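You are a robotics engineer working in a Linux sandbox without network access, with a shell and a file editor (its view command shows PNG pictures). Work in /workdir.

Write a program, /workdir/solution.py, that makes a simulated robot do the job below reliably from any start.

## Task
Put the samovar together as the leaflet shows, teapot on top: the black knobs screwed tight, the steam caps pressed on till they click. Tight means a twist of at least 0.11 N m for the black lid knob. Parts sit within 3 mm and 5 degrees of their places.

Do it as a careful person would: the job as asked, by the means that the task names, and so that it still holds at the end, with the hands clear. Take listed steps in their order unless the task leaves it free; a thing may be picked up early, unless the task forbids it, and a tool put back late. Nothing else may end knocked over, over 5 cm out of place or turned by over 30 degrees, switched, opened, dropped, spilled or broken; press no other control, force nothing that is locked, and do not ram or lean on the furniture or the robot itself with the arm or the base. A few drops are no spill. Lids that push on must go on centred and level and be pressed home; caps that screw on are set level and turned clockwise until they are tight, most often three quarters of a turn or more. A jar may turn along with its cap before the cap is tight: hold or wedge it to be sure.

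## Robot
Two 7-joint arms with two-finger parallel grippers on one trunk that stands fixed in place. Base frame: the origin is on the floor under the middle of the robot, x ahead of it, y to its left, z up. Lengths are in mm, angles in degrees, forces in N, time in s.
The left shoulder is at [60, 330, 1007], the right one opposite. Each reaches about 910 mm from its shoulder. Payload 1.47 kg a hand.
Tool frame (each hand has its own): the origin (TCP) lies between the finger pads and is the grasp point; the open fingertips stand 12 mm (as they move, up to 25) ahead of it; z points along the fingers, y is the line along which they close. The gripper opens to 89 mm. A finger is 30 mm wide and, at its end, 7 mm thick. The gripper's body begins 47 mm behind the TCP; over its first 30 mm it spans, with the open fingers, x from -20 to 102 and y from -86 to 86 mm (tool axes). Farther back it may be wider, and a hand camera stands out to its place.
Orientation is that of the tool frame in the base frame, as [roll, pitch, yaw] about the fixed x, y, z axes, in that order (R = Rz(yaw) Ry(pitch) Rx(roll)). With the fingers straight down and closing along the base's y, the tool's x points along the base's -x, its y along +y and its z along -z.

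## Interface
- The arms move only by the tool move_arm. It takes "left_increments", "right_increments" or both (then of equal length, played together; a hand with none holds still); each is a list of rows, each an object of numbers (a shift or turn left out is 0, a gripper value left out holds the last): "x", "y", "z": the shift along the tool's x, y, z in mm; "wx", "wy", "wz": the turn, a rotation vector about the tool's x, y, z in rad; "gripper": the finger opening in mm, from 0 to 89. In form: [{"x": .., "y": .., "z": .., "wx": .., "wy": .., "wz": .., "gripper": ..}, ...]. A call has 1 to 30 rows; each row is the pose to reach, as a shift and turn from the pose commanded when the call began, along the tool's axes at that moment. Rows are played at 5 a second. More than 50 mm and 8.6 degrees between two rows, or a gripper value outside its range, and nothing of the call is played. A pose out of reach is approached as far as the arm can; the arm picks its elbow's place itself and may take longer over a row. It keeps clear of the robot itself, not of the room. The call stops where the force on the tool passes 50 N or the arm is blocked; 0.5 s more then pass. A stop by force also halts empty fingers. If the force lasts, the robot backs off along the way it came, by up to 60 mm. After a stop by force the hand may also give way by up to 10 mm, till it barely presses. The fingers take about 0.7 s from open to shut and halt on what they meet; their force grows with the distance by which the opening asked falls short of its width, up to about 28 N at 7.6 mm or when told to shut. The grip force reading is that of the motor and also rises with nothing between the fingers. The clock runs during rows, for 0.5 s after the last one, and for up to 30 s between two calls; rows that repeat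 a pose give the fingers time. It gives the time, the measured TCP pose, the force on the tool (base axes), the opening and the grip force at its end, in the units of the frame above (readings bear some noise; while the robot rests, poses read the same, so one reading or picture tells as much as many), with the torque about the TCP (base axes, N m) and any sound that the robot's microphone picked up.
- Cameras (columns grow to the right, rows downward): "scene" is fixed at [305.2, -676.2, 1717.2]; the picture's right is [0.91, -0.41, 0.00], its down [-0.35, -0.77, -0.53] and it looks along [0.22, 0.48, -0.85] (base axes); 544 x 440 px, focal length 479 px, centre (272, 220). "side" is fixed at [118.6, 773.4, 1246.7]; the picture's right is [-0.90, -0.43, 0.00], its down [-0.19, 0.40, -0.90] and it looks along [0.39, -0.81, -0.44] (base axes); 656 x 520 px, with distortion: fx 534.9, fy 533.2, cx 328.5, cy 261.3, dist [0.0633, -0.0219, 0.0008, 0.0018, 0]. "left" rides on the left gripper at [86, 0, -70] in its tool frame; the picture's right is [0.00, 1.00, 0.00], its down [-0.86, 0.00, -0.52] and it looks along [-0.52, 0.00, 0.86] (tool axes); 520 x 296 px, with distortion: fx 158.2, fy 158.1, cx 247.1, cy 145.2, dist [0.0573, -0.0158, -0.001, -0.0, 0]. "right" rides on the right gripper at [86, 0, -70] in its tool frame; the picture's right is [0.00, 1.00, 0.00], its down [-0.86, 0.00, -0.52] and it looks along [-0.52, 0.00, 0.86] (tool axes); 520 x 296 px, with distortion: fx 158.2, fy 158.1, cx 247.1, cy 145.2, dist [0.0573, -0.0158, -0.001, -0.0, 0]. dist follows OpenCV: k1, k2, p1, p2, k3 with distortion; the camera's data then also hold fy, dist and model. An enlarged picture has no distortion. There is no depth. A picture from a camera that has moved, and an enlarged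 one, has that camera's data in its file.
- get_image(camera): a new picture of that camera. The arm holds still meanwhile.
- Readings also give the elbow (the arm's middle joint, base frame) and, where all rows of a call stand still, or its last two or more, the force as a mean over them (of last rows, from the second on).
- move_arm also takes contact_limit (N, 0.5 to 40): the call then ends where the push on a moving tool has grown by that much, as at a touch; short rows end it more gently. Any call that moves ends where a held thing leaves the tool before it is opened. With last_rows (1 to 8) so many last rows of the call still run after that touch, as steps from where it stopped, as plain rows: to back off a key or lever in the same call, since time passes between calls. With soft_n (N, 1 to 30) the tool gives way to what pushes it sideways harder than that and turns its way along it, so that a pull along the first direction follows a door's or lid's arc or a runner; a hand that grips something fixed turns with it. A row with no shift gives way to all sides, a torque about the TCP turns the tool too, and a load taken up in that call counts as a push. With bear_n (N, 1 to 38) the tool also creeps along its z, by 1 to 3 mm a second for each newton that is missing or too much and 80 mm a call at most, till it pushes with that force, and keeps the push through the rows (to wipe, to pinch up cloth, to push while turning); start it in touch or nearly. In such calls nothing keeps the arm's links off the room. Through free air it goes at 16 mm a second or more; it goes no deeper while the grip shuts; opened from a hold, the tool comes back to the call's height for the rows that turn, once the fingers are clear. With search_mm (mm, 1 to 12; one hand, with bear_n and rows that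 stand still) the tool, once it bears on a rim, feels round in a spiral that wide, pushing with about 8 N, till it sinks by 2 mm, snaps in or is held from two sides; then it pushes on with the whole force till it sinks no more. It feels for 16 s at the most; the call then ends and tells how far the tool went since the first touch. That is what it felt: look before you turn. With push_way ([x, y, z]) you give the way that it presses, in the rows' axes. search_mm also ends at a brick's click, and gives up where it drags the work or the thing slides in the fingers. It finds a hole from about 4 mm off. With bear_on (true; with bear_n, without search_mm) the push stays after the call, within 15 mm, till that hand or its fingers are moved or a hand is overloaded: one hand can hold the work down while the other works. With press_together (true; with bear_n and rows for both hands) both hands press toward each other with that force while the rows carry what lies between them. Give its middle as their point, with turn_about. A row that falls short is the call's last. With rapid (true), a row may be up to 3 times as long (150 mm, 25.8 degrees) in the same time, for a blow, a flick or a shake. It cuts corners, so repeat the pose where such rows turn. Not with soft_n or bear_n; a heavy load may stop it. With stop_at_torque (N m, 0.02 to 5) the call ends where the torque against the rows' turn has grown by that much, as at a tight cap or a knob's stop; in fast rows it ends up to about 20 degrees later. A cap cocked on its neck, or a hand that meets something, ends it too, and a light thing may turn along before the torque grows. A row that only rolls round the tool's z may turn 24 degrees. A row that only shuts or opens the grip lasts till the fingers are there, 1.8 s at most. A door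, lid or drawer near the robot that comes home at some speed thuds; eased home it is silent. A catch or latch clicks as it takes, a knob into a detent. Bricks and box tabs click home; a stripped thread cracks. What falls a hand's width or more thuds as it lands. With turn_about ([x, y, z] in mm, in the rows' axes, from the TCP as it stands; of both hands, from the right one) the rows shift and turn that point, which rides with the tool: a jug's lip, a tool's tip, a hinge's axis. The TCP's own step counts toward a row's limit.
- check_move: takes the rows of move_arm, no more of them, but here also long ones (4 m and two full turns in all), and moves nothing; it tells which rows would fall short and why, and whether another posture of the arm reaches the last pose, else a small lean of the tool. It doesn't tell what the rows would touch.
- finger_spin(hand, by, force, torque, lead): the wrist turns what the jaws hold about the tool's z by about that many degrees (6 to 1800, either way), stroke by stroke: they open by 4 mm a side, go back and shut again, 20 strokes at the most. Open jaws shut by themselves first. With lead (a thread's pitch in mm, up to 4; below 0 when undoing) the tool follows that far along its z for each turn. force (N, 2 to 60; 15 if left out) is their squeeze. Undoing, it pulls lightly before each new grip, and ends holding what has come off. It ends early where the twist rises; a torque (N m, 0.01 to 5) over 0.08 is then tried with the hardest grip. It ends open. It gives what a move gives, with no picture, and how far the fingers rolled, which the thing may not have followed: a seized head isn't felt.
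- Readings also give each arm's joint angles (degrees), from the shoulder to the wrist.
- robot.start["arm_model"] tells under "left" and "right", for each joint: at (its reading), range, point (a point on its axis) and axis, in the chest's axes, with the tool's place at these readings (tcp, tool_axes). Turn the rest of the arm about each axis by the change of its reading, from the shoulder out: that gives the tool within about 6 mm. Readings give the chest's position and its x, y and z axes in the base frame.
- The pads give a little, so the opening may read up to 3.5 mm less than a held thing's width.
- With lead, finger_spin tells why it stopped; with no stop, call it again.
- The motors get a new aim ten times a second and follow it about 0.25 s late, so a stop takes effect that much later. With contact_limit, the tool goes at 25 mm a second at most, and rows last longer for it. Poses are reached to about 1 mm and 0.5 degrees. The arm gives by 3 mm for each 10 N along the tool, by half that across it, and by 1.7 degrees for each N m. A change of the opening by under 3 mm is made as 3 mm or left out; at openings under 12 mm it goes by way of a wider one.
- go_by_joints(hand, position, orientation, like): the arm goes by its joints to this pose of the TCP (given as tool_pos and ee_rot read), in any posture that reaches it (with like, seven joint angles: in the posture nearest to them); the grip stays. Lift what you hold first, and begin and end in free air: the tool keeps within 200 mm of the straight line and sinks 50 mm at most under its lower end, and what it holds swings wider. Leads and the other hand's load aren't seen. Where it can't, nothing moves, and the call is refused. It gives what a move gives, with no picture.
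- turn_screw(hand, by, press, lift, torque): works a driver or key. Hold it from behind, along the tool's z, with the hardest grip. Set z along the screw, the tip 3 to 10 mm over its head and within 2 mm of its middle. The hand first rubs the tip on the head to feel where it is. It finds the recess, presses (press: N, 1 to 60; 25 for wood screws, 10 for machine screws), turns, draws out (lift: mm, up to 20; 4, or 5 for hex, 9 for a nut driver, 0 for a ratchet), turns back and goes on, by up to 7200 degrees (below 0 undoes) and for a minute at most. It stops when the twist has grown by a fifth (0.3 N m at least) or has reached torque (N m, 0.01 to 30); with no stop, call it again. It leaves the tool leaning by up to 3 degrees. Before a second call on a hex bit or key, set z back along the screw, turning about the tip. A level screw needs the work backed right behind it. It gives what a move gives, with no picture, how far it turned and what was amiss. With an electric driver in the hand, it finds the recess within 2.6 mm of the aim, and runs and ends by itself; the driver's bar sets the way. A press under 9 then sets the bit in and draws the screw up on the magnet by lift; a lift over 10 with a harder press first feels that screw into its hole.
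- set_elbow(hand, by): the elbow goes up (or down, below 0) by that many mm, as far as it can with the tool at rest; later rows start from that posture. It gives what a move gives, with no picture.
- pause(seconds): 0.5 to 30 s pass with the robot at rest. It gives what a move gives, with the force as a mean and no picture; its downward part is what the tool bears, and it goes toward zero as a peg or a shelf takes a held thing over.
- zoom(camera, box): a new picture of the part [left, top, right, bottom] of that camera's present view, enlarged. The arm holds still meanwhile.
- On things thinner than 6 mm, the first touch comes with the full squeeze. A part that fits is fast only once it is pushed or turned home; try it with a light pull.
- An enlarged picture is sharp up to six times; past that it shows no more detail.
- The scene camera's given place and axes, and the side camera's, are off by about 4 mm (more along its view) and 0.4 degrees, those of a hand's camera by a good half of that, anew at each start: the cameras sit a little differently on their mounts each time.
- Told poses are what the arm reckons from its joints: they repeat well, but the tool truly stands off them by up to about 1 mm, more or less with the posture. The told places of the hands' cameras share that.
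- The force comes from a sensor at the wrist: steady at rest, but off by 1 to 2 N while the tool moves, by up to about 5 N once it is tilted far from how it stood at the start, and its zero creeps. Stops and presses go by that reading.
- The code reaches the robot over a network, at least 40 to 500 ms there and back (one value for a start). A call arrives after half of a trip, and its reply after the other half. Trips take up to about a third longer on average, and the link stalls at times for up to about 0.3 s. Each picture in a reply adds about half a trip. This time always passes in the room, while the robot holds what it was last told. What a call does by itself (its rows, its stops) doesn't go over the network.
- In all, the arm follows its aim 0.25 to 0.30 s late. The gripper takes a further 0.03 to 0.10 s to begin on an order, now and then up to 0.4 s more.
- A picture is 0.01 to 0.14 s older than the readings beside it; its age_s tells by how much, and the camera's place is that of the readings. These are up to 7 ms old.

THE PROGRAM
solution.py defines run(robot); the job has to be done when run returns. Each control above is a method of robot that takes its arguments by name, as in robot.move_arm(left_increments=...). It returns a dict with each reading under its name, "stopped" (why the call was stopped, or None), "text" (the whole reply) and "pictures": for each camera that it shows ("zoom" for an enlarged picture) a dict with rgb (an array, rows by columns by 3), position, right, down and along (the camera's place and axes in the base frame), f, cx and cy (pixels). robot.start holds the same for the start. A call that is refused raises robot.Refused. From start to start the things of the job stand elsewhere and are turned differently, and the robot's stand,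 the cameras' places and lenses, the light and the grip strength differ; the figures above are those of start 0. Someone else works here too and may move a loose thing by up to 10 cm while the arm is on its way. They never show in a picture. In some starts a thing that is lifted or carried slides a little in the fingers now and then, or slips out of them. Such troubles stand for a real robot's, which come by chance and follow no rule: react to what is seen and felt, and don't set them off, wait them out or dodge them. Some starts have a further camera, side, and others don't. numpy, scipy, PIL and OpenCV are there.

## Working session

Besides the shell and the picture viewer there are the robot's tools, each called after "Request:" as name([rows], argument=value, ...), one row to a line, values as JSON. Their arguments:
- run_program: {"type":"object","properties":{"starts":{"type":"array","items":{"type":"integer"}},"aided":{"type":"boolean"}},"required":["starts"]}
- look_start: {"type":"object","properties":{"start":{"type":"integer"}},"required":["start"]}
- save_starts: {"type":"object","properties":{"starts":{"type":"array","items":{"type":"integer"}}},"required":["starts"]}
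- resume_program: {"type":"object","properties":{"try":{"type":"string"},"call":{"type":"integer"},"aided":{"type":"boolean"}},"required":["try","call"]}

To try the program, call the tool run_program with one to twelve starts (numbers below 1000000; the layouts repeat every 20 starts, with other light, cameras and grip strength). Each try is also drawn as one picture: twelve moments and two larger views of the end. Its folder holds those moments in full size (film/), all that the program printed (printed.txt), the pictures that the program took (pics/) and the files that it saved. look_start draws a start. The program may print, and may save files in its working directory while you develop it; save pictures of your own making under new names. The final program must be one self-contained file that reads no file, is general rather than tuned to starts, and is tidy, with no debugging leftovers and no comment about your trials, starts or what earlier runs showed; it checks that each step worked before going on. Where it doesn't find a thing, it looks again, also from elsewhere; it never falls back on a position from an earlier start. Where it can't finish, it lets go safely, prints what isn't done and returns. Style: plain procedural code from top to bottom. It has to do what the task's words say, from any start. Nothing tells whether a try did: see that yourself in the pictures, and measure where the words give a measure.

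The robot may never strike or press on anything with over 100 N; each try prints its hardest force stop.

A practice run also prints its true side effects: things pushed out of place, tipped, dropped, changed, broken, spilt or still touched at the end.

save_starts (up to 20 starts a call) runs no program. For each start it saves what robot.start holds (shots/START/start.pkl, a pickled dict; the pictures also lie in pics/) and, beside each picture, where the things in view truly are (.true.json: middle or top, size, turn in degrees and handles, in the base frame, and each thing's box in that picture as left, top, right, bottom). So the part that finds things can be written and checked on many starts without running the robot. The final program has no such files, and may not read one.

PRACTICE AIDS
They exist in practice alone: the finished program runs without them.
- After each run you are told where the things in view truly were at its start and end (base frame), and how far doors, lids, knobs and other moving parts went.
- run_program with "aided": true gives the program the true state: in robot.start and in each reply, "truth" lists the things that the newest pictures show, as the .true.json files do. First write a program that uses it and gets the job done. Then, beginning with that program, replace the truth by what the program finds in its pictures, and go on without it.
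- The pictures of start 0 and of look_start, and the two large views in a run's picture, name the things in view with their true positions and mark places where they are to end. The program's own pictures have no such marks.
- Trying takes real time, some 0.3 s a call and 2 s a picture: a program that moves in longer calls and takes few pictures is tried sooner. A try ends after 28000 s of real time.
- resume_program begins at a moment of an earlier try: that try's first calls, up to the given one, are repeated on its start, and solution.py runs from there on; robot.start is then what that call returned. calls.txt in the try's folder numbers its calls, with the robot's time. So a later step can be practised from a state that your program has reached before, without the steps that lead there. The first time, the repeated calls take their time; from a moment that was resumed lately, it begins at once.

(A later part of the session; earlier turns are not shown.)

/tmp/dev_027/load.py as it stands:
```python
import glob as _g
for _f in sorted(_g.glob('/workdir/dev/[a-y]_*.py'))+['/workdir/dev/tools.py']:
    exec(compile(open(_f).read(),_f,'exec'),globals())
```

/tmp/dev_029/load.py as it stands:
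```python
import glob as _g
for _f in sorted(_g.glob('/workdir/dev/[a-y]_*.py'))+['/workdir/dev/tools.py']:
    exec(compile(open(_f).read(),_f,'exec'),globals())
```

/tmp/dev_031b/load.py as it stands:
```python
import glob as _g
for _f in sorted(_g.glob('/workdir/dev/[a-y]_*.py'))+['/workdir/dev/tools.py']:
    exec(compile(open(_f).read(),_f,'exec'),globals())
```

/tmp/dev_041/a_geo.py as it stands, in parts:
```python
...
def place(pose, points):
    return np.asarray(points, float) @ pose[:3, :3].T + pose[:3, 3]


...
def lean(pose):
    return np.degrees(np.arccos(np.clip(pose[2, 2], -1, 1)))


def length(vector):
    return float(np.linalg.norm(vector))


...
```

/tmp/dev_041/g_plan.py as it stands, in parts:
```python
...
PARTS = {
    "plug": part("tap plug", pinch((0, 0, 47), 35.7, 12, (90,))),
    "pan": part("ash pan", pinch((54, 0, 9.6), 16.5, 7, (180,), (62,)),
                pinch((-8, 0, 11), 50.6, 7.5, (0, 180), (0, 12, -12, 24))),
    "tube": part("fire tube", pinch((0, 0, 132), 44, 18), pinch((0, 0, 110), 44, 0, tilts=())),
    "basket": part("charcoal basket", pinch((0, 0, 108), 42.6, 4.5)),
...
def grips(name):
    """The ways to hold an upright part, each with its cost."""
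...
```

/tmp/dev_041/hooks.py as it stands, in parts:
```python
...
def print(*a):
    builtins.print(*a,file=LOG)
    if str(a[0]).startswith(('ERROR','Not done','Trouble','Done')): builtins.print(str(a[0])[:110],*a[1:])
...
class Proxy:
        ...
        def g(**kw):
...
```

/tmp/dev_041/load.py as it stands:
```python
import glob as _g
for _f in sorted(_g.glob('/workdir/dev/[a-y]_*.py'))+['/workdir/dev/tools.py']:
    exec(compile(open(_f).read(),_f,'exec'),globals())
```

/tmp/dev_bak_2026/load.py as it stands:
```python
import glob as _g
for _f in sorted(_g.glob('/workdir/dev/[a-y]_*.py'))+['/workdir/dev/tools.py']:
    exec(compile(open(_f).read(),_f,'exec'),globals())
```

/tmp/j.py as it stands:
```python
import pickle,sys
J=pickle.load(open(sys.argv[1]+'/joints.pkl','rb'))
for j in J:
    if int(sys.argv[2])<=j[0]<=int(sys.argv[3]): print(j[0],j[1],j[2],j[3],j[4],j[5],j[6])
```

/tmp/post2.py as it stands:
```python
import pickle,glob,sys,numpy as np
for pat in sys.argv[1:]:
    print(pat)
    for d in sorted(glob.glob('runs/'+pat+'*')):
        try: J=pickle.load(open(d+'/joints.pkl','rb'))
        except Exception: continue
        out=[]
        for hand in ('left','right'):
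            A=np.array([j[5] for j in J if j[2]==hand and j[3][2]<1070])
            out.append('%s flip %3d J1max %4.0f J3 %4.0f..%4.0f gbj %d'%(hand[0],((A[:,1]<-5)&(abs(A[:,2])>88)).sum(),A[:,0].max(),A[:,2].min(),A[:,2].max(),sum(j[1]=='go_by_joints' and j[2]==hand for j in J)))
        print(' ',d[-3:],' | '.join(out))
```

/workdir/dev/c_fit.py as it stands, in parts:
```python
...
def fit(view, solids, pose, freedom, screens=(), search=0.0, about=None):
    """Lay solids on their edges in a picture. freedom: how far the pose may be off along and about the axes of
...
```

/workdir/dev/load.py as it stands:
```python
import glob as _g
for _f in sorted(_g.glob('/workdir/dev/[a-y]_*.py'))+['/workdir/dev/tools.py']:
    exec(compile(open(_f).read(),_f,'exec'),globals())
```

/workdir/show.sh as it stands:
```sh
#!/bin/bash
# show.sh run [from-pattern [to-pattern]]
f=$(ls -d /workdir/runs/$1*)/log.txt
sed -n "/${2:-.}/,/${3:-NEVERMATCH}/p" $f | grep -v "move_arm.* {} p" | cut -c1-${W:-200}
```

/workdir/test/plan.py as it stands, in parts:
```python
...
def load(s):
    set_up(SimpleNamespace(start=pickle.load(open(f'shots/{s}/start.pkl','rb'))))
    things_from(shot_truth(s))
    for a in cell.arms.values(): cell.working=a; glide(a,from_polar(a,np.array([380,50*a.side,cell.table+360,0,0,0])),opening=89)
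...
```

```bash
cd /workdir && cp -r dev /tmp/dev_043; W=330 ./show.sh 043_start168 "state 1" "state 2" | grep -v -E "look_for|fit[0-9]" | cut -c1-330 | head -40; W=170 ./show.sh 043_start160 "state 3" "state 4" | grep -E "sight|Trouble|STEP" | head; python /tmp/post2.py 043
```

```text
  == state 1 at call 145
STEP strainer relay  right [561.6 -369.1 798.1 | az 8.0 lean 0.0] [481.6 -449.1 798.1 | az 8.0 lean 0.0] [-35. -19. -12. 114.  -4.  85.   4.] real 469
    #157 t326 move_arm right n2 {'contact_limit': 3} p[560.8, -368.9, 798.6] F[0.3, 0.1, 0.3] T[-0.02, 0.05, 0.01] o68.8 g0.1  
    #164 t336 move_arm right n5 {'contact_limit': 2} p[482.1, -449.2, 798.9] F[0.4, -0.2, 0.3] T[0.01, 0.03, 0.02] o52.8 g27.8 stopped in row 5 (right hand): touch 
STEP pan final  right [575.8 -300.7 768.1 | az 93.2 lean 62.0] [546.5 -109.6 781.3 | az 89.9 lean 62.0] [-18.   5.   2. 134.  -1.  41. -23.] real 505
Trouble with the ash pan: the right hand fell short
  recover #173
    #174 t352 pause right n0 {'seconds': 1} p[580.0, -318.7, 789.3] F[-0.78, 3.3, 47.87] T[-1.75, 2.37, -0.15] o33.2 g3.9  
    #175 t353 move_arm right n2 {'contact_limit': 12} p[580.7, -319.2, 787.3] F[0.3, 0.3, 1.1] T[-0.03, 0.07, 0.08] o32.0 g0.2 stopped in row 1 (right hand): the force on the tool passed its limit at 60 N (the readings are from after the stop) {'stops so far': '1, the hardest at 60 N'}
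    #198 t393 set_elbow right n0 {'hand': 'right', 'by': 6.973506463314379} p[411.3, -317.5, 1086.8] F[0.2, 0.0, -0.1] T[0.0, 0.02, 0.01] o88.8 g0.1  {'stops so far': '1, the hardest at 60 N'} [-19.0, -34.8, 15.3, 130.0, 10.4, 73.8, -9.7] [-53.9, -276.0, 1276.0]
    #200 t396 set_elbow right n0 {'hand': 'right', 'by': 11.429772539340775} p[365.0, -183.1, 1080.4] F[0.2, -0.3, -0.1] T[0.04, 0.04, 0.02] o88.8 g0.0  {'stops so far': '1, the hardest at 60 N'} [6.2, -41.3, 13.6, 136.8, 11.9, 69.3, -10.8] [-95.0, -335.1, 1261.1]
  stock14 #217 missing []
STEP teapot relay  right [510.0 -373.0 818.1 | az 21.6 lean 8.0] [390.0 -373.0 818.1 | az 21.6 lean 8.0] [-14.  10.  15. 110. -12.  73. -33.] real 593
    #221 t437 move_arm right n2 {'contact_limit': 3} p[510.1, -372.9, 817.7] F[0.3, 0.2, 0.4] T[-0.04, 0.04, 0.02] o70.8 g0.1  {'stops so far': '1, the hardest at 60 N'}
    #228 t447 move_arm right n5 {'contact_limit': 2} p[391.1, -373.0, 822.9] F[0.5, -0.1, -1.6] T[-0.01, 0.06, 0.01] o53.5 g26.9 stopped in row 5 (right hand): touch {'stops so far': '1, the hardest at 60 N'}
STEP pan final  right [574.6 -301.7 768.0 | az 93.3 lean 62.0] [546.5 -109.6 781.3 | az 89.9 lean 62.0] [-16. -11.  10. 146.  -2.  53. -26.] real 619
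    #236 t460 move_arm right n2 {'contact_limit': 3} p[574.7, -301.8, 768.1] F[0.3, -0.4, -0.1] T[0.05, 0.03, 0.07] o32.5 g0.1  {'stops so far': '1, the hardest at 60 N'}
    #245 t474 move_arm right n11 {'contact_limit': 4} p[546.0, -110.3, 781.3] F[-0.3, -2.3, -0.5] T[-0.02, 0.08, 0.14] o16.8 g27.9  {'stops so far': '1, the hardest at 60 N'}
  caught pan False pull -2.45 lowered 0.0
  == state 2 at call 253
  == state 10 at call 617
STEP teapot final  right [388.9 -376.5 818.1 | az 111.6 lean 8.0] [542.7 -10.8 1052.1 | az 14.6 lean 8.0] [-13. -22. -29. 114. -10.  86.  10.] real 1753
    #624 t1208 set_elbow right n0 {'hand': 'right', 'by': 7.160015173008105} p[344.4, -564.7, 1036.7] F[0.5, -0.2, 0.3] T[0.0, 0.09, 0.01] o70.8 g0.1  {'stops so far': '1, the hardest at 60 N'} [-9.2, -22.9, -26.3, 125.2, -8.2, 76.9, -21.9] [-14.0, -342.0, 1295.0]
    #626 t1211 set_elbow right n0 {'hand': 'right', 'by': 6.184823416484278} p[371.8, -503.8, 973.9] F[0.6, -0.1, 0.3] T[-0.01, 0.11, 0.01] o70.8 g0.0  {'stops so far': '1, the hardest at 60 N'} [-4.2, -22.3, -24.2, 135.6, -5.8, 67.1, -55.1] [-7.9, -347.0, 1296.0]
    #631 t1220 move_arm right n2 {'contact_limit': 3} p[389.1, -376.7, 818.4] F[0.6, -0.2, 0.4] T[0.0, 0.1, 0.0] o70.8 g0.0  {'stops so far': '1, the hardest at 60 N'}
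    #644 t1241 move_arm right n3 {'contact_limit': 4} p[542.4, -11.1, 1052.5] F[0.9, -0.2, -1.7] T[0.0, 0.16, 0.03] o53.5 g28.0 stopped in row 3 (right hand): touch {'stops so far': '1, the hardest at 60 N'}
  caught teapot False pull -0.16 lowered -0.3
  == state 11 at call 649
STEP strainer final  right [479.6 -449.4 800.0 | az 8.0 lean 8.0] [542.8 -10.9 1063.0 | az 29.5 lean 8.0] [25. 13. 12. 82. -6. 78. 22.] real 1814
    #656 t1261 move_arm right n2 {'contact_limit': 3} p[478.5, -449.7, 799.5] F[0.6, -0.1, 0.5] T[0.01, 0.11, 0.02] o69.2 g0.2  {'stops so far': '1, the hardest at 60 N'}
    #669 t1283 move_arm right n6 {'contact_limit': 4} p[541.9, -11.6, 1062.8] F[0.5, -0.2, 0.4] T[0.0, 0.07, 0.01] o52.8 g27.4 stopped in row 6 (right hand): touch {'stops so far': '1, the hardest at 60 N'}
  caught strainer False pull -0.48 lowered 0.0
  == state 12 at call 674
STEP teapot lid final  right [417.6 -180.4 782.1 | az 86.0 lean 8.0] [542.5 -11.1 1082.1 | az 29.5 lean 8.0] [26. 13.  9. 80. -3. 79.  5.] real 1862
    #680 t1300 move_arm right n2 {'contact_limit': 3} p[416.9, -180.4, 781.9] F[0.7, -0.1, 0.3] T[0.0, 0.11, 0.02] o32.0 g0.1  {'stops so far': '1, the hardest at 60 N'}
    #691 t1318 move_arm right n3 {'contact_limit': 4} p[542.7, -11.6, 1082.1] F[0.3, -0.1, 0.4] T[0.0, 0.05, 0.0] o15.5 g27.9 stopped in row 3 (right hand): touch {'stops so far': '1, the hardest at 60 N'}
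  caught teapot lid False pull -0.51 lowered 0.0
Done: the samovar is put together.
real 1910
STEP basket final  left [773.9 23.1 871.7 | az -71.0 lean 40.0] [639.3 -58.9 986.7 | az 0.6 lean 40.0] [  6.  22.  27.  97.  10.  36. -37.] real 644
  fit26 #253 sight basket share 0.00 d[0. 0. 0. 0. 0. 0.] -> [643.9 -58.9 955.4 | az 0.0 lean 0.0]
  fit27 #253 sight basket share 0.00 d[0. 0. 0. 0. 0. 0.] -> [643.9 -58.9 955.4 | az 0.0 lean 0.0]
Trouble with the charcoal basket: the samovar is not where it was
STEP basket final  left [775.5 18.1 871.7 | az -11.2 lean 24.0] [643.9 -58.9 986.7 | az -44.4 lean 24.0] [-25. -20. -20. 114.  -7.  85.   7.] real 747
  fit32 #316 sight basket share 0.82 d[ 0.95 -0.5   0.09  0.    0.    0.  ] -> [644.9 -59.4 955.4 | az 0.0 lean 0.0]
043
  158 l flip   0 J1max   52 J3  -34..  44 gbj 0 | r flip   0 J1max   44 J3  -25..  73 gbj 1
  159 l flip   0 J1max   58 J3  -44..  40 gbj 0 | r flip   0 J1max   38 J3  -11..  57 gbj 0
  160 l flip   0 J1max   59 J3  -38..  35 gbj 0 | r flip   0 J1max   59 J3  -48..  65 gbj 0
  161 l flip   0 J1max   54 J3  -43..  39 gbj 0 | r flip   0 J1max   38 J3  -28..  48 gbj 0
  162 l flip   0 J1max   78 J3  -56..  74 gbj 0 | r flip   0 J1max   33 J3  -13..  44 gbj 0
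  163 l flip   0 J1max   58 J3  -39..  32 gbj 0 | r flip   0 J1max   38 J3   -3..  55 gbj 0
  164 l flip   0 J1max   46 J3  -40..  48 gbj 0 | r flip   0 J1max   43 J3  -12..  51 gbj 0
  165 l flip   0 J1max   71 J3  -44..  29 gbj 0 | r flip   0 J1max   44 J3  -30..  44 gbj 0
  166 l flip   0 J1max   73 J3  -57..  59 gbj 0 | r flip   0 J1max   37 J3   -3..  65 gbj 0
  167 l flip   0 J1max   86 J3  -37..  42 gbj 0 | r flip   0 J1max   50 J3  -25..  66 gbj 0
  168 l flip   0 J1max   70 J3  -50..  44 gbj 0 | r flip   0 J1max   51 J3  -31..  42 gbj 0
  169 l flip   0 J1max   50 J3  -37..  35 gbj 0 | r flip   0 J1max   44 J3  -30..  52 gbj 0
```

```bash
cd /workdir && python /tmp/j.py runs/043_start168 164 177 | cut -c1-170; W=170 ./show.sh 043_start168 "STEP pan" "recover" | head -8 | cut -c1-200; grep -E "look_for (teapot|strainer) |locate teapot " runs/043_start168/log.txt | cut -c1-150; grep -n "STEP teapot" runs/043_start168/log.txt | head -3 | cut -c1-100; sed -n '/stock3/,/state 1 /p' runs/043_start168/log.txt | grep -E "STEP|Trouble" | cut -c1-150
```

```text
164 move_arm right [482.1, -449.2, 798.9] [179.7, 0.1, 7.7] [-17.8, 10.7, 2.1, 135.1, -1.2, 34.2, -22.5] [160.9, -361.0, 1285.1]
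165 move_arm right [482.1, -449.2, 798.9] [179.7, 0.1, 7.7] [-17.8, 10.7, 2.1, 135.1, -1.2, 34.2, -22.5] [160.9, -361.0, 1285.1]
166 move_arm right [481.5, -448.7, 842.3] [179.7, 0.1, 7.7] [-17.8, 4.8, 2.1, 133.7, -0.7, 41.4, -22.9] [134.0, -351.8, 1295.1]
167 move_arm right [508.7, -421.1, 849.9] [-168.2, -9.5, 28.1] [-21.8, 8.8, 4.7, 127.4, 19.6, 47.4, -60.0] [151.0, -362.1, 1289.0]
168 move_arm right [539.6, -382.8, 850.0] [-160.8, -29.5, 50.5] [-28.7, 18.7, 9.6, 116.8, 35.6, 60.1, -97.2] [190.0, -390.9, 1268.0]
169 move_arm right [567.0, -338.4, 850.8] [-168.4, -53.4, 76.6] [-34.8, 32.0, 16.3, 105.1, 43.5, 73.3, -125.9] [231.0, -431.0, 1229.1]
170 move_arm right [575.9, -319.2, 792.7] [-179.6, -62.2, 92.6] [-35.5, 45.4, 18.6, 98.7, 44.4, 74.1, -139.1] [268.0, -458.0, 1177.0]
172 move_arm right [579.1, -318.6, 789.7] [-177.7, -60.5, 91.4] [-34.5, 45.7, 18.2, 97.7, 43.2, 73.6, -137.4] [271.1, -455.0, 1176.0]
173 move_arm right [580.2, -318.4, 789.3] [-177.2, -60.6, 90.6] [-34.4, 45.9, 18.2, 97.4, 43.3, 73.5, -137.0] [271.1, -454.9, 1174.9]
174 pause right [580.0, -318.7, 789.3] [-177.1, -60.6, 90.4] [-34.5, 45.9, 18.2, 97.5, 43.3, 73.5, -137.0] [271.1, -454.9, 1174.9]
175 move_arm right [580.7, -319.2, 787.3] [-174.9, -59.8, 88.5] [-34.0, 45.8, 17.9, 97.2, 42.7, 73.4, -135.6] [272.0, -454.0, 1175.1]
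176 move_arm right [529.0, -437.1, 871.0] [-156.4, -39.5, 44.8] [-38.0, 20.7, 8.1, 113.3, 42.0, 70.1, -106.8] [183.9, -418.0, 1263.0]
177 move_arm right [530.4, -437.4, 872.7] [-156.3, -37.4, 44.8] [-37.1, 20.5, 7.9, 112.5, 40.3, 70.1, -104.3] [185.1, -415.9, 1262.9]
STEP pan final  right [575.8 -300.7 768.1 | az 93.2 lean 62.0] [546.5 -109.6 781.3 | az 89.9 lean 62.0] [-18.   5.   2. 134.  -1.  41. -23.] real 505
  fit12 #171 locate pan share 0.79 d[-1.22 -0.97 -0.1   0.    0.    0.1 ] -> [571.0 -237.0 740.1 | az -86.7 lean 0.0]
Trouble with the ash pan: the right hand fell short
  recover #173
STEP pan final  right [574.6 -301.7 768.0 | az 93.3 lean 62.0] [546.5 -109.6 781.3 | az 89.9 lean 62.0] [-16. -11.  10. 146.  -2.  53. -26.] real 619
  fit18 #234 locate pan share 0.77 d[ 0.42  0.19 -0.05  0.    0.   -0.01] -> [571.4 -236.8 740.1 | az -86.8 lean 0.0]
    #236 t460 move_arm right n2 {'contact_limit': 3} p[574.7, -301.8, 768.1] F[0.3, -0.4, -0.1] T[0.05, 0.03, 0.07] o32.5 g0.1  {'stops so far': '1, the hardest at 60 N'}
  fit19 #239 check_hold pan share 0.79 d[ 0.06  0.24 -0.58 -0.23 -0.05 -0.17] -> [570.9 -236.4 783.9 | az -86.9 lean 0.2]
  look_for teapot 8 False [410.0 -370.9 740.2 | az -171.7 lean 0.0] L0 5s
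  look_for strainer 8 False [561.6 -369.1 740.2 | az 8.0 lean 0.0] L0 2s
  look_for teapot lid 8 False [417.8 -177.6 740.2 | az -4.0 lean 0.0] L0 4s
  look_for teapot 2 False [409.8 -371.7 740.2 | az -171.9 lean 0.0] L0 1s
  look_for teapot 8 True [507.2 -373.4 740.2 | az -173.2 lean 0.0] L0 2s
  look_for teapot 2 True [507.5 -374.0 740.2 | az -173.4 lean 0.0] L0 2s
  fit15 #219 locate teapot share 0.78 d[ 0.23 -0.46 -0.04  0.    0.   -0.08] -> [507.8 -374.4 740.2 | az -173.5 lean 0.0]
  fit78 #629 locate teapot share 0.78 d[ 0.56  0.34  0.02  0.    0.   -0.25] -> [388.4 -373.7 740.2 | az -173.6 lean 0.0]
  fit88 #678 locate teapot lid share 0.85 d[-0.99 -0.08 -0.1   0.    0.    0.  ] -> [416.8 -177.6 740.1 | az 86.0 lean 0.0]
90:STEP teapot relay  right [510.0 -373.0 818.1 | az 21.6 lean 8.0] [390.0 -373.0 818.1 | az 21.6 le
502:STEP teapot final  right [388.9 -376.5 818.1 | az 111.6 lean 8.0] [542.7 -10.8 1052.1 | az 14.6 
559:STEP teapot lid final  right [417.6 -180.4 782.1 | az 86.0 lean 8.0] [542.5 -11.1 1082.1 | az 29
STEP plug final  left [307.5 -52.0 799.8 | az -40.1 lean 0.0] [438.1 -9.9 875.4 | az 179.9 lean 0.0] [-13. -22. -29. 114. -10.  86.  10.] real 416
```

```bash
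cd /workdir && cat dev/g_plan.py
```

```text
# ---------------------------------------------------------------- choosing a hand and a grip

TILTS = (0, 8, -8, 16, -16, 24, -24, 32, -32, 40)
STEEPEST = 61
LIFT = 45


def pinch(contact, width, depth, azimuths=(0,), tilts=TILTS, offset=0):
    """Where the pads take a part, how far apart, how much lower they reach, how the hand may stand, and how far
    from their middle they take it."""
    return SimpleNamespace(**locals())


def part(title, *pinches):
    """The last of the pinches also serves to stand the part up when it has fallen over."""
    return SimpleNamespace(**locals())


PARTS = {
    "plug": part("tap plug", pinch((0, 0, 47), 35.7, 12, (90,))),
    "pan": part("ash pan", pinch((54, 0, 9.6), 16.5, 7, (180,), (62,)),
                pinch((-8, 0, 11), 50.6, 7.5, (0, 180), (0, 12, -12, 24))),
    "tube": part("fire tube", pinch((0, 0, 132), 44, 18), pinch((0, 0, 110), 44, 0, tilts=())),
    "basket": part("charcoal basket", pinch((0, 0, 108), 42.6, 4.5)),
    "lid": part("samovar lid", pinch((0, 0, 23), 52, 9, range(0, 180, 15))),
    "knob": part("lid knob", pinch((0, 0, 19), 23, 8, offset=7)),
    "cap": part("steam cap", pinch((0, 0, 8), 16, 5.5)),
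    "crown": part("teapot crown", pinch((0, 0, 49), 85, 12), pinch((0, 0, 12), 52, 0, tilts=())),
    "teapot": part("teapot", pinch((0, 0, 59), 55, 5, range(0, 360, 15))),
    "strainer": part("tea strainer", pinch((0, 0, 40), 53, 4.5)),
    "teapot lid": part("teapot lid", pinch((0, 0, 22), 16, 7.5), pinch((0, 0, 8), 53, 0, tilts=())),
}


def alike(name, pose):
    """The poses in which a part looks as it does at this one."""
    count, ends = SYMMETRY[name], [pose]
    if name == "tube" and lean(pose) > 45:
        ends.append(pose @ shift(z=HEIGHTS[name]) @ turn(x=180))
    return [end @ turn(z=index * 360 / count) for end in ends for index in range(count)]


def upright_grip(name, spot, pose):
    """The tool's poses in a part's frame: at the part, drawn back from it, raised to look at it, and lifting it.
    Also how wide the fingers open to take it and to let it go, and the least that they may close to."""
    near = backed(pose, spot.depth + 14)
    over = raised(near, max(HEIGHTS[name] + 22 - place(near, [0, 0, fingertip(spot.width)])[2], 0))
    return SimpleNamespace(pose=pose, near=near, over=over, away=raised(pose, LIFT), contact=np.array(spot.contact),
                           width=spot.width, wide=min(spot.width + 16, WIDEST), slack=min(spot.width + 7, WIDEST),
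                           least=spot.width - 5)


def fallen_grip(name, contact, width, pose, least, room=40):
    """The same for a part that lies: the tool comes and goes along its own axis, with the fingers clear of it all."""
    near = backed(pose, width / 2 + 26)
    wide = min(2 * abs(place(inverse(pose), CLOUDS[name])[:, 1]).max() + 14, width + room, WIDEST)
    return SimpleNamespace(pose=pose, near=near, over=backed(near, 20), away=backed(pose, LIFT),
                           contact=np.array(contact), width=width, wide=wide, slack=wide, least=least)


def keeps_off(name, grip):
    """Whether only the pads touch the part."""
    return all(box_gap(grip.pose, hand_boxes(grip.width + slack), balls_of(name, np.eye(4))) > gap
               for slack, gap in ((6, 1.5), (16, 3)))


def grips(name):
    """The ways to hold an upright part, each with its cost."""
    for spot in PARTS[name].pinches:
        for tilt, azimuth in product(spot.tilts, spot.azimuths):
            sine, cosine = abs(np.sin(np.radians(tilt))), np.cos(np.radians(tilt))
            inward = min(15, spot.depth / max(2 * sine, 1e-6))
            along, overlap = np.sign(tilt) * (15 - inward) or spot.offset, (spot.depth - inward * sine) / cosine
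            pose = shift(*spot.contact) @ downward(azimuth, tilt) @ shift(along, 0, overlap - fingertip(spot.width))
            grip = upright_grip(name, spot, pose)
            if keeps_off(name, grip):
                yield abs(tilt) / 5, grip


def slanted_grips(name, tilt):
    """The ways to hold a fallen part with the tool at an angle to its axis, each with its cost."""
    spot = PARTS[name].pinches[-1]
    for azimuth, along, overlap in product(spot.azimuths, (0, 5, 10, -5, -10), (12, 7, 4, 2.5)):
        pose = shift(*spot.contact) @ downward(azimuth, tilt) @ shift(-along, 0, overlap - fingertip(spot.width))
        grip = fallen_grip(name, spot.contact, spot.width, pose, spot.width - 5)
        if keeps_off(name, grip):
            yield abs(along) / 3 + 24 / overlap, grip


def rough_grips(thing, roll):
    """The ways to pinch a fallen part just as it lies, with the tool leaning sideways by an angle; with their costs."""
    cloud, back = place(thing.pose, CLOUDS[thing.name]), inverse(thing.pose)
    for share, azimuth, tilt in product((0.5, 0.15, 0.85), range(0, 360, 15), (0, 12, -12, 24, -24, 40, -40, 55, 65)):
        middle = place(thing.pose, (0, 0, share * HEIGHTS[thing.name]))
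        tip = shift(*middle[:2], max(middle[2] - 12, cloud[:, 2].min() + 3 + abs(roll) / 2.5))
        tip = tip @ downward(azimuth, tilt) @ turn(x=roll) @ shift(15 * np.sign(tilt))
        local = place(inverse(tip), cloud)
        held = local[(abs(local[:, 0]) < 15) & (local[:, 2] < 0), 1]
        if len(held) and np.ptp(held) < WIDEST - 10 and place(inverse(tip), middle)[2] < -2:
            width, pose = np.ptp(held), back @ tip @ shift(y=(held.min() + held.max()) / 2)
            grip = fallen_grip(thing.name, place(back, middle), width, backed(pose, fingertip(width)), 3, 16)
            if keeps_off(thing.name, grip):
                yield abs(tilt) / 5 + abs(roll) + width / 3 + abs(share - 0.5) * 30, grip


def drawn_out(goal, pose, distance):
    return shift(*(goal.way * distance)) @ pose


def peeking(goal, tool):
    """The tool moved on past a goal, so that its camera sees that behind a wide load."""
    return shift(*(-goal.peek * tool[:2, 0] / length(tool[:2, 0]))) @ tool


def crowding(arm, poses, opening, balls):
    """What it costs to have the hand so near to other things."""
    if min(table_gap(pose, hand_boxes(opening)) for pose in poses) < 1:
        return np.inf
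    gap = 14
    for pose in poses:
        gap = min(gap, arm_gap(arm, pose, opening, balls))
        if gap < 1:
            return np.inf
    return (14 - gap) ** 2 / 8


def start_stations(pose, grip):
    return [pose @ tool for tool in (grip.pose, grip.near, grip.over, grip.away)]


def end_stations(goal, pose, grip):
    way_in = [drawn_out(goal, pose, distance) @ grip.pose for distance in np.linspace(0, goal.entry + 15, 3)]
    return way_in + [pose @ grip.near, backed(pose @ grip.near, 25), peeking(goal, way_in[-1])]


def best_start(arm, poses, grip, balls):
    """Of the poses in which a part may be thought to stand the cheapest to take it in with a grip, after its cost."""
    options = [(max(strain(arm, tool) for tool in start_stations(pose, grip)), pose) for pose in poses
               if table_gap(pose @ grip.pose, hand_boxes(grip.width)) > 0]
    return cheapest(options, lambda pose: (crowding(arm, start_stations(pose, grip), grip.wide, balls), pose))


def best_end(arm, name, goal, poses, grip, balls):
    """Of a part's poses at a goal the cheapest to bring it to with a grip, after its cost."""
    def cost(pose):
        astray = 0 if goal.side is None else abs(wrap(bearing((pose @ grip.pose)[:3, 0]) - goal.side))
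        return max(strain(arm, tool) for tool in end_stations(goal, pose, grip)) + (astray / 12) ** 2

    def room(pose):
        if box_gap(drawn_out(goal, pose, goal.entry + 15), part_box(name), balls) < 5:
            return np.inf, pose
        return crowding(arm, end_stations(goal, pose, grip), grip.slack, balls), pose

    return cheapest([(cost(pose), pose) for pose in poses], room)


def ways_home(name, goal, balls):
    """The hands and grips that can bring a part to a goal, each with its cost and the part's pose there."""
    ways = []
    for cost, grip in grips(name):
        for arm in cell.arms.values():
            more, end = best_end(arm, name, goal, alike(name, goal.pose), grip, balls)
            if end is not None:
                ways.append((cost + more, SimpleNamespace(arm=arm, grip=grip, goal=goal, end=end)))
    return ways


def best_move(thing, pose, ways, balls):
    """The best of those ways for a thing that stands at a pose, or None."""
    def rate(way):
        cost, start = best_start(way.arm, alike(thing.name, pose), way.grip, balls)
        return cost, SimpleNamespace(thing=thing, start=start, **vars(way))

    return cheapest(ways, rate)[1]


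def spot_goal(pose):
    return SimpleNamespace(host=None, pose=pose, entry=0, way=UP, side=None, peek=0)


def free_spots(thing, facing, near, balls):
    """Poses on the table, turned like facing, with room round them; those next to a point come first."""
    low = balls[balls[:, 2] < cell.table + HEIGHTS[thing.name] + 60]
    taken = cKDTree(low[:, :2])
    grid = np.stack(np.meshgrid(np.arange(-300, 301, 20), np.arange(-400, 401, 20)), -1).reshape(-1, 2)
    tried = []
    for spot in near[:2] + grid[np.argsort(np.linalg.norm(grid, axis=1))]:
        pose = shift(*spot, cell.table) @ turn(z=bearing(facing[:3, 0]))
        foot = place(pose, CLOUDS[thing.name][::7])[:, :2]
        if (all(length(spot - other) > 25 for other in tried) and from_edge(spot) > 45
                and taken.query(foot)[0].min() > 24 and taken.query(spot)[0] > 30):
            tried.append(spot)
            yield pose


def moves_home(thing, goal, balls):
    """The move that takes a thing to its goal, or two with a stop on the table between them, or none."""
    ways = ways_home(thing.name, goal, balls)
    direct = best_move(thing, thing.pose, ways, balls)
    if direct or not ways:
        return [direct] if direct else []
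    for spot in islice(free_spots(thing, goal.pose, drawn_out(goal, goal.pose, goal.entry + 30)[:3, 3], balls), 40):
        second = best_move(thing, spot, ways, balls)
        first = second and best_move(thing, thing.pose, ways_home(thing.name, spot_goal(spot), balls), balls)
        if first:
            return [first, second]
    return []


def room_left(moves, balls):
    """How far the balls are from the hands and their loads at the ends of such moves."""
    gaps = []
    for move in moves:
        tools = start_stations(move.start, move.grip) + end_stations(move.goal, move.end, move.grip)
        gaps += [arm_gap(move.arm, tool, move.grip.wide, balls) for tool in tools]
        gaps += [box_gap(tool @ inverse(move.grip.pose), part_box(move.thing.name), balls) for tool in tools[4:7]]
    return min(gaps)


def handy_spots(arm, thing, balls):
    """Free spots on the table; first those at an easy distance from the shoulder, toward the thing."""
    heading = bearing(thing.pose[:3, 3] - arm.shoulder)
    return free_spots(thing, np.eye(4), place(shift(*arm.shoulder) @ turn(z=heading), (430, 0, 0)), balls)


def way_down(arm):
    """A free spot on the table, as a pose, to which a hand can bring its load upright."""
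    thing, balls = arm.load, scenery(arm.load)
    poses = [spot @ turn(z=angle) for spot in islice(handy_spots(arm, thing, balls), 20) for angle in range(0, 360, 30)]
    pose = best_end(arm, thing.name, spot_goal(None), poses, arm.grip, balls)[1]
    if pose is None:
        raise Trouble("there is no place to put it down")
    return pose


def laid_at(name, spot, attitude):
    return resting(name, shift(*spot[:3, 3] - place(attitude, CLOUDS[name].mean(0))) @ attitude)


def turning_move(thing, lying, arm, grip, tilt, balls):
    """A move that takes a fallen part with a grip and puts it down with the tool at a tilt, after its cost."""
    cost, start = best_start(arm, alike(thing.name, lying), grip, balls)
    if start is None:
        return np.inf, None
    goal, poses, balls = spot_goal(None), [], scenery(thing)
    for spot, azimuth in product(islice(handy_spots(arm, thing, balls), 30), range(0, 360, 30)):
        pose = laid_at(thing.name, spot, downward(azimuth, tilt) @ inverse(grip.pose))
        drop = max(2 - table_gap(pose @ grip.pose, hand_boxes(grip.width)), 0)
        if drop < 14:
            poses.append(raised(pose, drop))
    more, end = best_end(arm, thing.name, goal, poses, grip, balls)
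    if end is None:
        return np.inf, None
    drop = end[2, 3] - resting(thing.name, end)[2, 3]
    return cost + more + drop, SimpleNamespace(arm=arm, thing=thing, grip=grip, goal=goal, start=start, end=end)


def tipping_angle(name):
    """How far a part can lean and still fall back on its foot."""
    cloud = CLOUDS[name] - CLOUDS[name].mean(0)
    heights = [-place(turn(x=angle), cloud)[:, 2].min() for angle in range(100)]
    return int(np.argmax(np.diff(heights, append=0) < 0))


def standing_move(thing, lying, balls):
    """The best move that stands a lying part up or lays an upturned one on its side, or None."""
    slope, steady, options = lean(lying), 0.6 * tipping_angle(thing.name), []
    for tilt in slope + np.array([-34, -29, -22, -12, 0, 15]):
        left = max(tilt - STEEPEST, 0)
        if left < steady or slope > 120:
            penalty = 12 * left / steady if left < steady else 40 + abs(left - 90) / 3
            options += [(penalty + cost, (arm, grip, tilt - left))
                        for cost, grip in slanted_grips(thing.name, tilt) for arm in cell.arms.values()]
    return cheapest(options, lambda choice: turning_move(thing, lying, *choice, balls))[1]


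def righting(thing, balls):
    """The move that stands a fallen part up, else one that lays it where that can be done, or none."""
    def carry(choice):
        arm, grip = choice
        cost, end = best_end(arm, thing.name, goal, [goal.pose], grip, scenery(thing))
        return cost, SimpleNamespace(arm=arm, thing=thing, grip=grip, goal=goal, start=thing.pose, end=end)

    move = standing_move(thing, thing.pose, balls)
    if move:
        return [move]
    options = [(cost + best_start(arm, [thing.pose], grip, balls)[0], (arm, grip))
               for roll in (0, 15, -15) for cost, grip in rough_grips(thing, roll) for arm in cell.arms.values()]
    cost, (arm, _) = min(options, key=lambda option: option[0], default=(np.inf, (None, None)))
    spots = islice(handy_spots(arm, thing, scenery(thing)), 0, 120, 3) if cost < np.inf else ()
    for spot, angle in product(spots, (0, 70, -70)):
        angle += bearing(spot[:3, 3] - arm.shoulder) - bearing(thing.pose[:3, 2])
        goal = spot_goal(laid_at(thing.name, spot, turn(z=angle) @ thing.pose))
        move = cheapest(options, carry)[1]
        if move and standing_move(thing, goal.pose, scenery(thing)):
            return [move]
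    return []


def move_aside(thing, moves):
    """The move that takes a thing out of the way of those moves, or none."""
    balls = scenery(thing)
    if lean(thing.pose) > 10:
        return righting(thing, balls)
    spots = (spot for spot in free_spots(thing, thing.pose, thing.pose[:3, 3], balls)
             if length(spot[:2, 3] - cell.boiler.pose[:2, 3]) > 200 and spot[0, 3] < cell.boiler.pose[0, 3] + 60
             and from_edge(spot[:3, 3]) > 80 and room_left(moves, balls_of(thing.name, spot)) > 28)
    for spot in islice(spots, 12):
        move = best_move(thing, thing.pose, ways_home(thing.name, spot_goal(spot), balls), balls)
        if move:
            return [move]
    return []


def next_move(thing, goal):
    """What to move now so that a thing gets to its goal: itself, or another part that is in the way."""
    def plan(*ignored):
        balls = scenery(thing, *ignored)
        moves = moves_home(thing, goal, balls) if lean(thing.pose) < steepest else []
        return moves or (righting(thing, balls) if lean(thing.pose) > 10 else [])

    steepest = 50 if aloft(thing.name, thing.pose) else 10
    moves = plan()
    if moves:
        return moves[0]
    movable = [other for other in others(thing) if other.name in PARTS and not other.fitted]
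    moves = plan(*movable)
    gaps = [room_left(moves, balls_of(other.name, other.pose, 6)) if moves else np.inf for other in movable]
    for index in np.argsort(gaps):
        aside = gaps[index] < 20 and move_aside(movable[index], moves)
        if aside:
            return aside[0]
    raise Trouble("no hand can take it as it lies and bring it to its place")
```

```bash
cd /workdir && python - <<'E'
import re,glob,collections,numpy as np
B=collections.defaultdict(list)
for f in sorted(glob.glob('runs/02[5-9]*/log.txt')+glob.glob('runs/0[34]*/log.txt')):
    cur=None
    for l in open(f):
        m=re.match(r'STEP ([a-z ]+) final +\w* *(left|right) \[.*?\] \[.*lean ([\d.]+)\]',l)
        if m: cur=(m[1],round(float(m[3])))
        m=re.match(r'\s+fit(\d+) #(\d+) sight ([a-z ]+) share ([\d.]+)',l)
        if m and cur: B[cur].append(float(m[4])); cur=None
for k in sorted(B):
    if k[1]>=24 and k[0]!='pan': print(k,len(B[k]),sorted(B[k])[:6])
E
OMP_NUM_THREADS=1 python - <<'E'
exec(open('/workdir/dev/load.py').read())
for n in PARTS:
    print(n,sorted({(round(180-lean(g.pose)),round(length(place(g.pose,(86,0,-70))[:2]))) for c,g in grips(n)}))
E
```

```text
('basket', 24) 13 [0.69, 0.74, 0.76, 0.8, 0.82, 0.82]
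('basket', 32) 2 [0.88, 0.89]
('basket', 40) 1 [0.0]
('cap', 24) 6 [0.83, 0.92, 0.93, 0.94, 0.96, 0.96]
('cap', 32) 3 [0.64, 0.84, 0.85]
('crown', 24) 8 [0.67, 0.69, 0.74, 0.78, 0.78, 0.78]
('knob', 24) 1 [0.86]
('knob', 32) 9 [0.76, 0.77, 0.78, 0.8, 0.82, 0.83]
('lid', 24) 4 [0.81, 0.81, 0.82, 0.85]
('teapot lid', 24) 6 [0.6, 0.61, 0.71, 0.73, 0.74, 0.82]
('tube', 24) 8 [0.82, 0.85, 0.86, 0.88, 0.88, 0.9]
('tube', 32) 7 [0.84, 0.86, 0.87, 0.88, 0.88, 0.88]
plug [(0, 86), (8, 73), (8, 97), (16, 59), (16, 106), (24, 43), (24, 114), (32, 30), (32, 116), (40, 14)]
pan [(0, 78), (0, 94), (12, 58), (12, 74), (12, 94), (12, 110), (24, 40), (24, 56), (62, 86)]
tube [(0, 86), (8, 74), (8, 96), (16, 61), (16, 105), (24, 46), (24, 111), (32, 30), (32, 116), (40, 14)]
basket [(0, 86), (8, 72), (8, 98), (16, 64), (16, 101), (24, 50), (24, 107), (32, 34), (32, 112), (40, 16)]
lid [(0, 86), (8, 73), (8, 97), (16, 59), (16, 107), (24, 47), (24, 111), (32, 32), (32, 114), (40, 16)]
knob [(0, 93), (8, 80), (8, 105), (16, 58), (16, 107), (24, 46), (24, 111), (32, 31), (32, 115), (40, 15)]
cap [(0, 86), (8, 72), (8, 98), (16, 62), (16, 103), (24, 48), (24, 109), (32, 32), (32, 114), (40, 15)]
crown [(0, 86), (8, 75), (8, 95), (16, 62), (16, 103), (24, 47), (24, 110), (32, 35), (32, 110), (40, 21)]
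teapot [(0, 86), (8, 73), (8, 98), (16, 64), (16, 102), (24, 50), (24, 107), (32, 34), (32, 111), (40, 17)]
strainer [(0, 86), (8, 73), (8, 98), (16, 64), (16, 101), (24, 51), (24, 106), (32, 35), (32, 111), (40, 17)]
teapot lid [(0, 86), (8, 73), (8, 98), (16, 59), (16, 107), (24, 47), (24, 110), (32, 31), (32, 115), (40, 15)]
```

```bash
cd /workdir; ls; wc -l dev/*.py; cat build.sh
```

```text
__pycache__
build.sh
dev
pics
runs
shots
show.sh
solution.py
start0
test
   241 dev/a_geo.py
    77 dev/b_parts.py
   201 dev/c_fit.py
   352 dev/d_arm.py
   345 dev/e_find.py
   207 dev/f_look.py
   335 dev/g_plan.py
   205 dev/h_work.py
    91 dev/hooks.py
   117 dev/i_fasten.py
     3 dev/load.py
    16 dev/mont.py
    27 dev/rect.py
    68 dev/tools.py
   215 dev/y_job.py
  2500 total
#!/bin/bash
# build.sh [dev main]: with a dev main, the hooks are added
cd /workdir
if [ -n "$1" ]; then cat dev/[a-y]_*.py dev/tools.py dev/hooks.py "$1" > solution.py; else cat dev/[a-y]_*.py | sed 's/^def assemble(robot):/def run(robot):/' > solution.py; fi
python -m py_compile solution.py && wc -l solution.py
```

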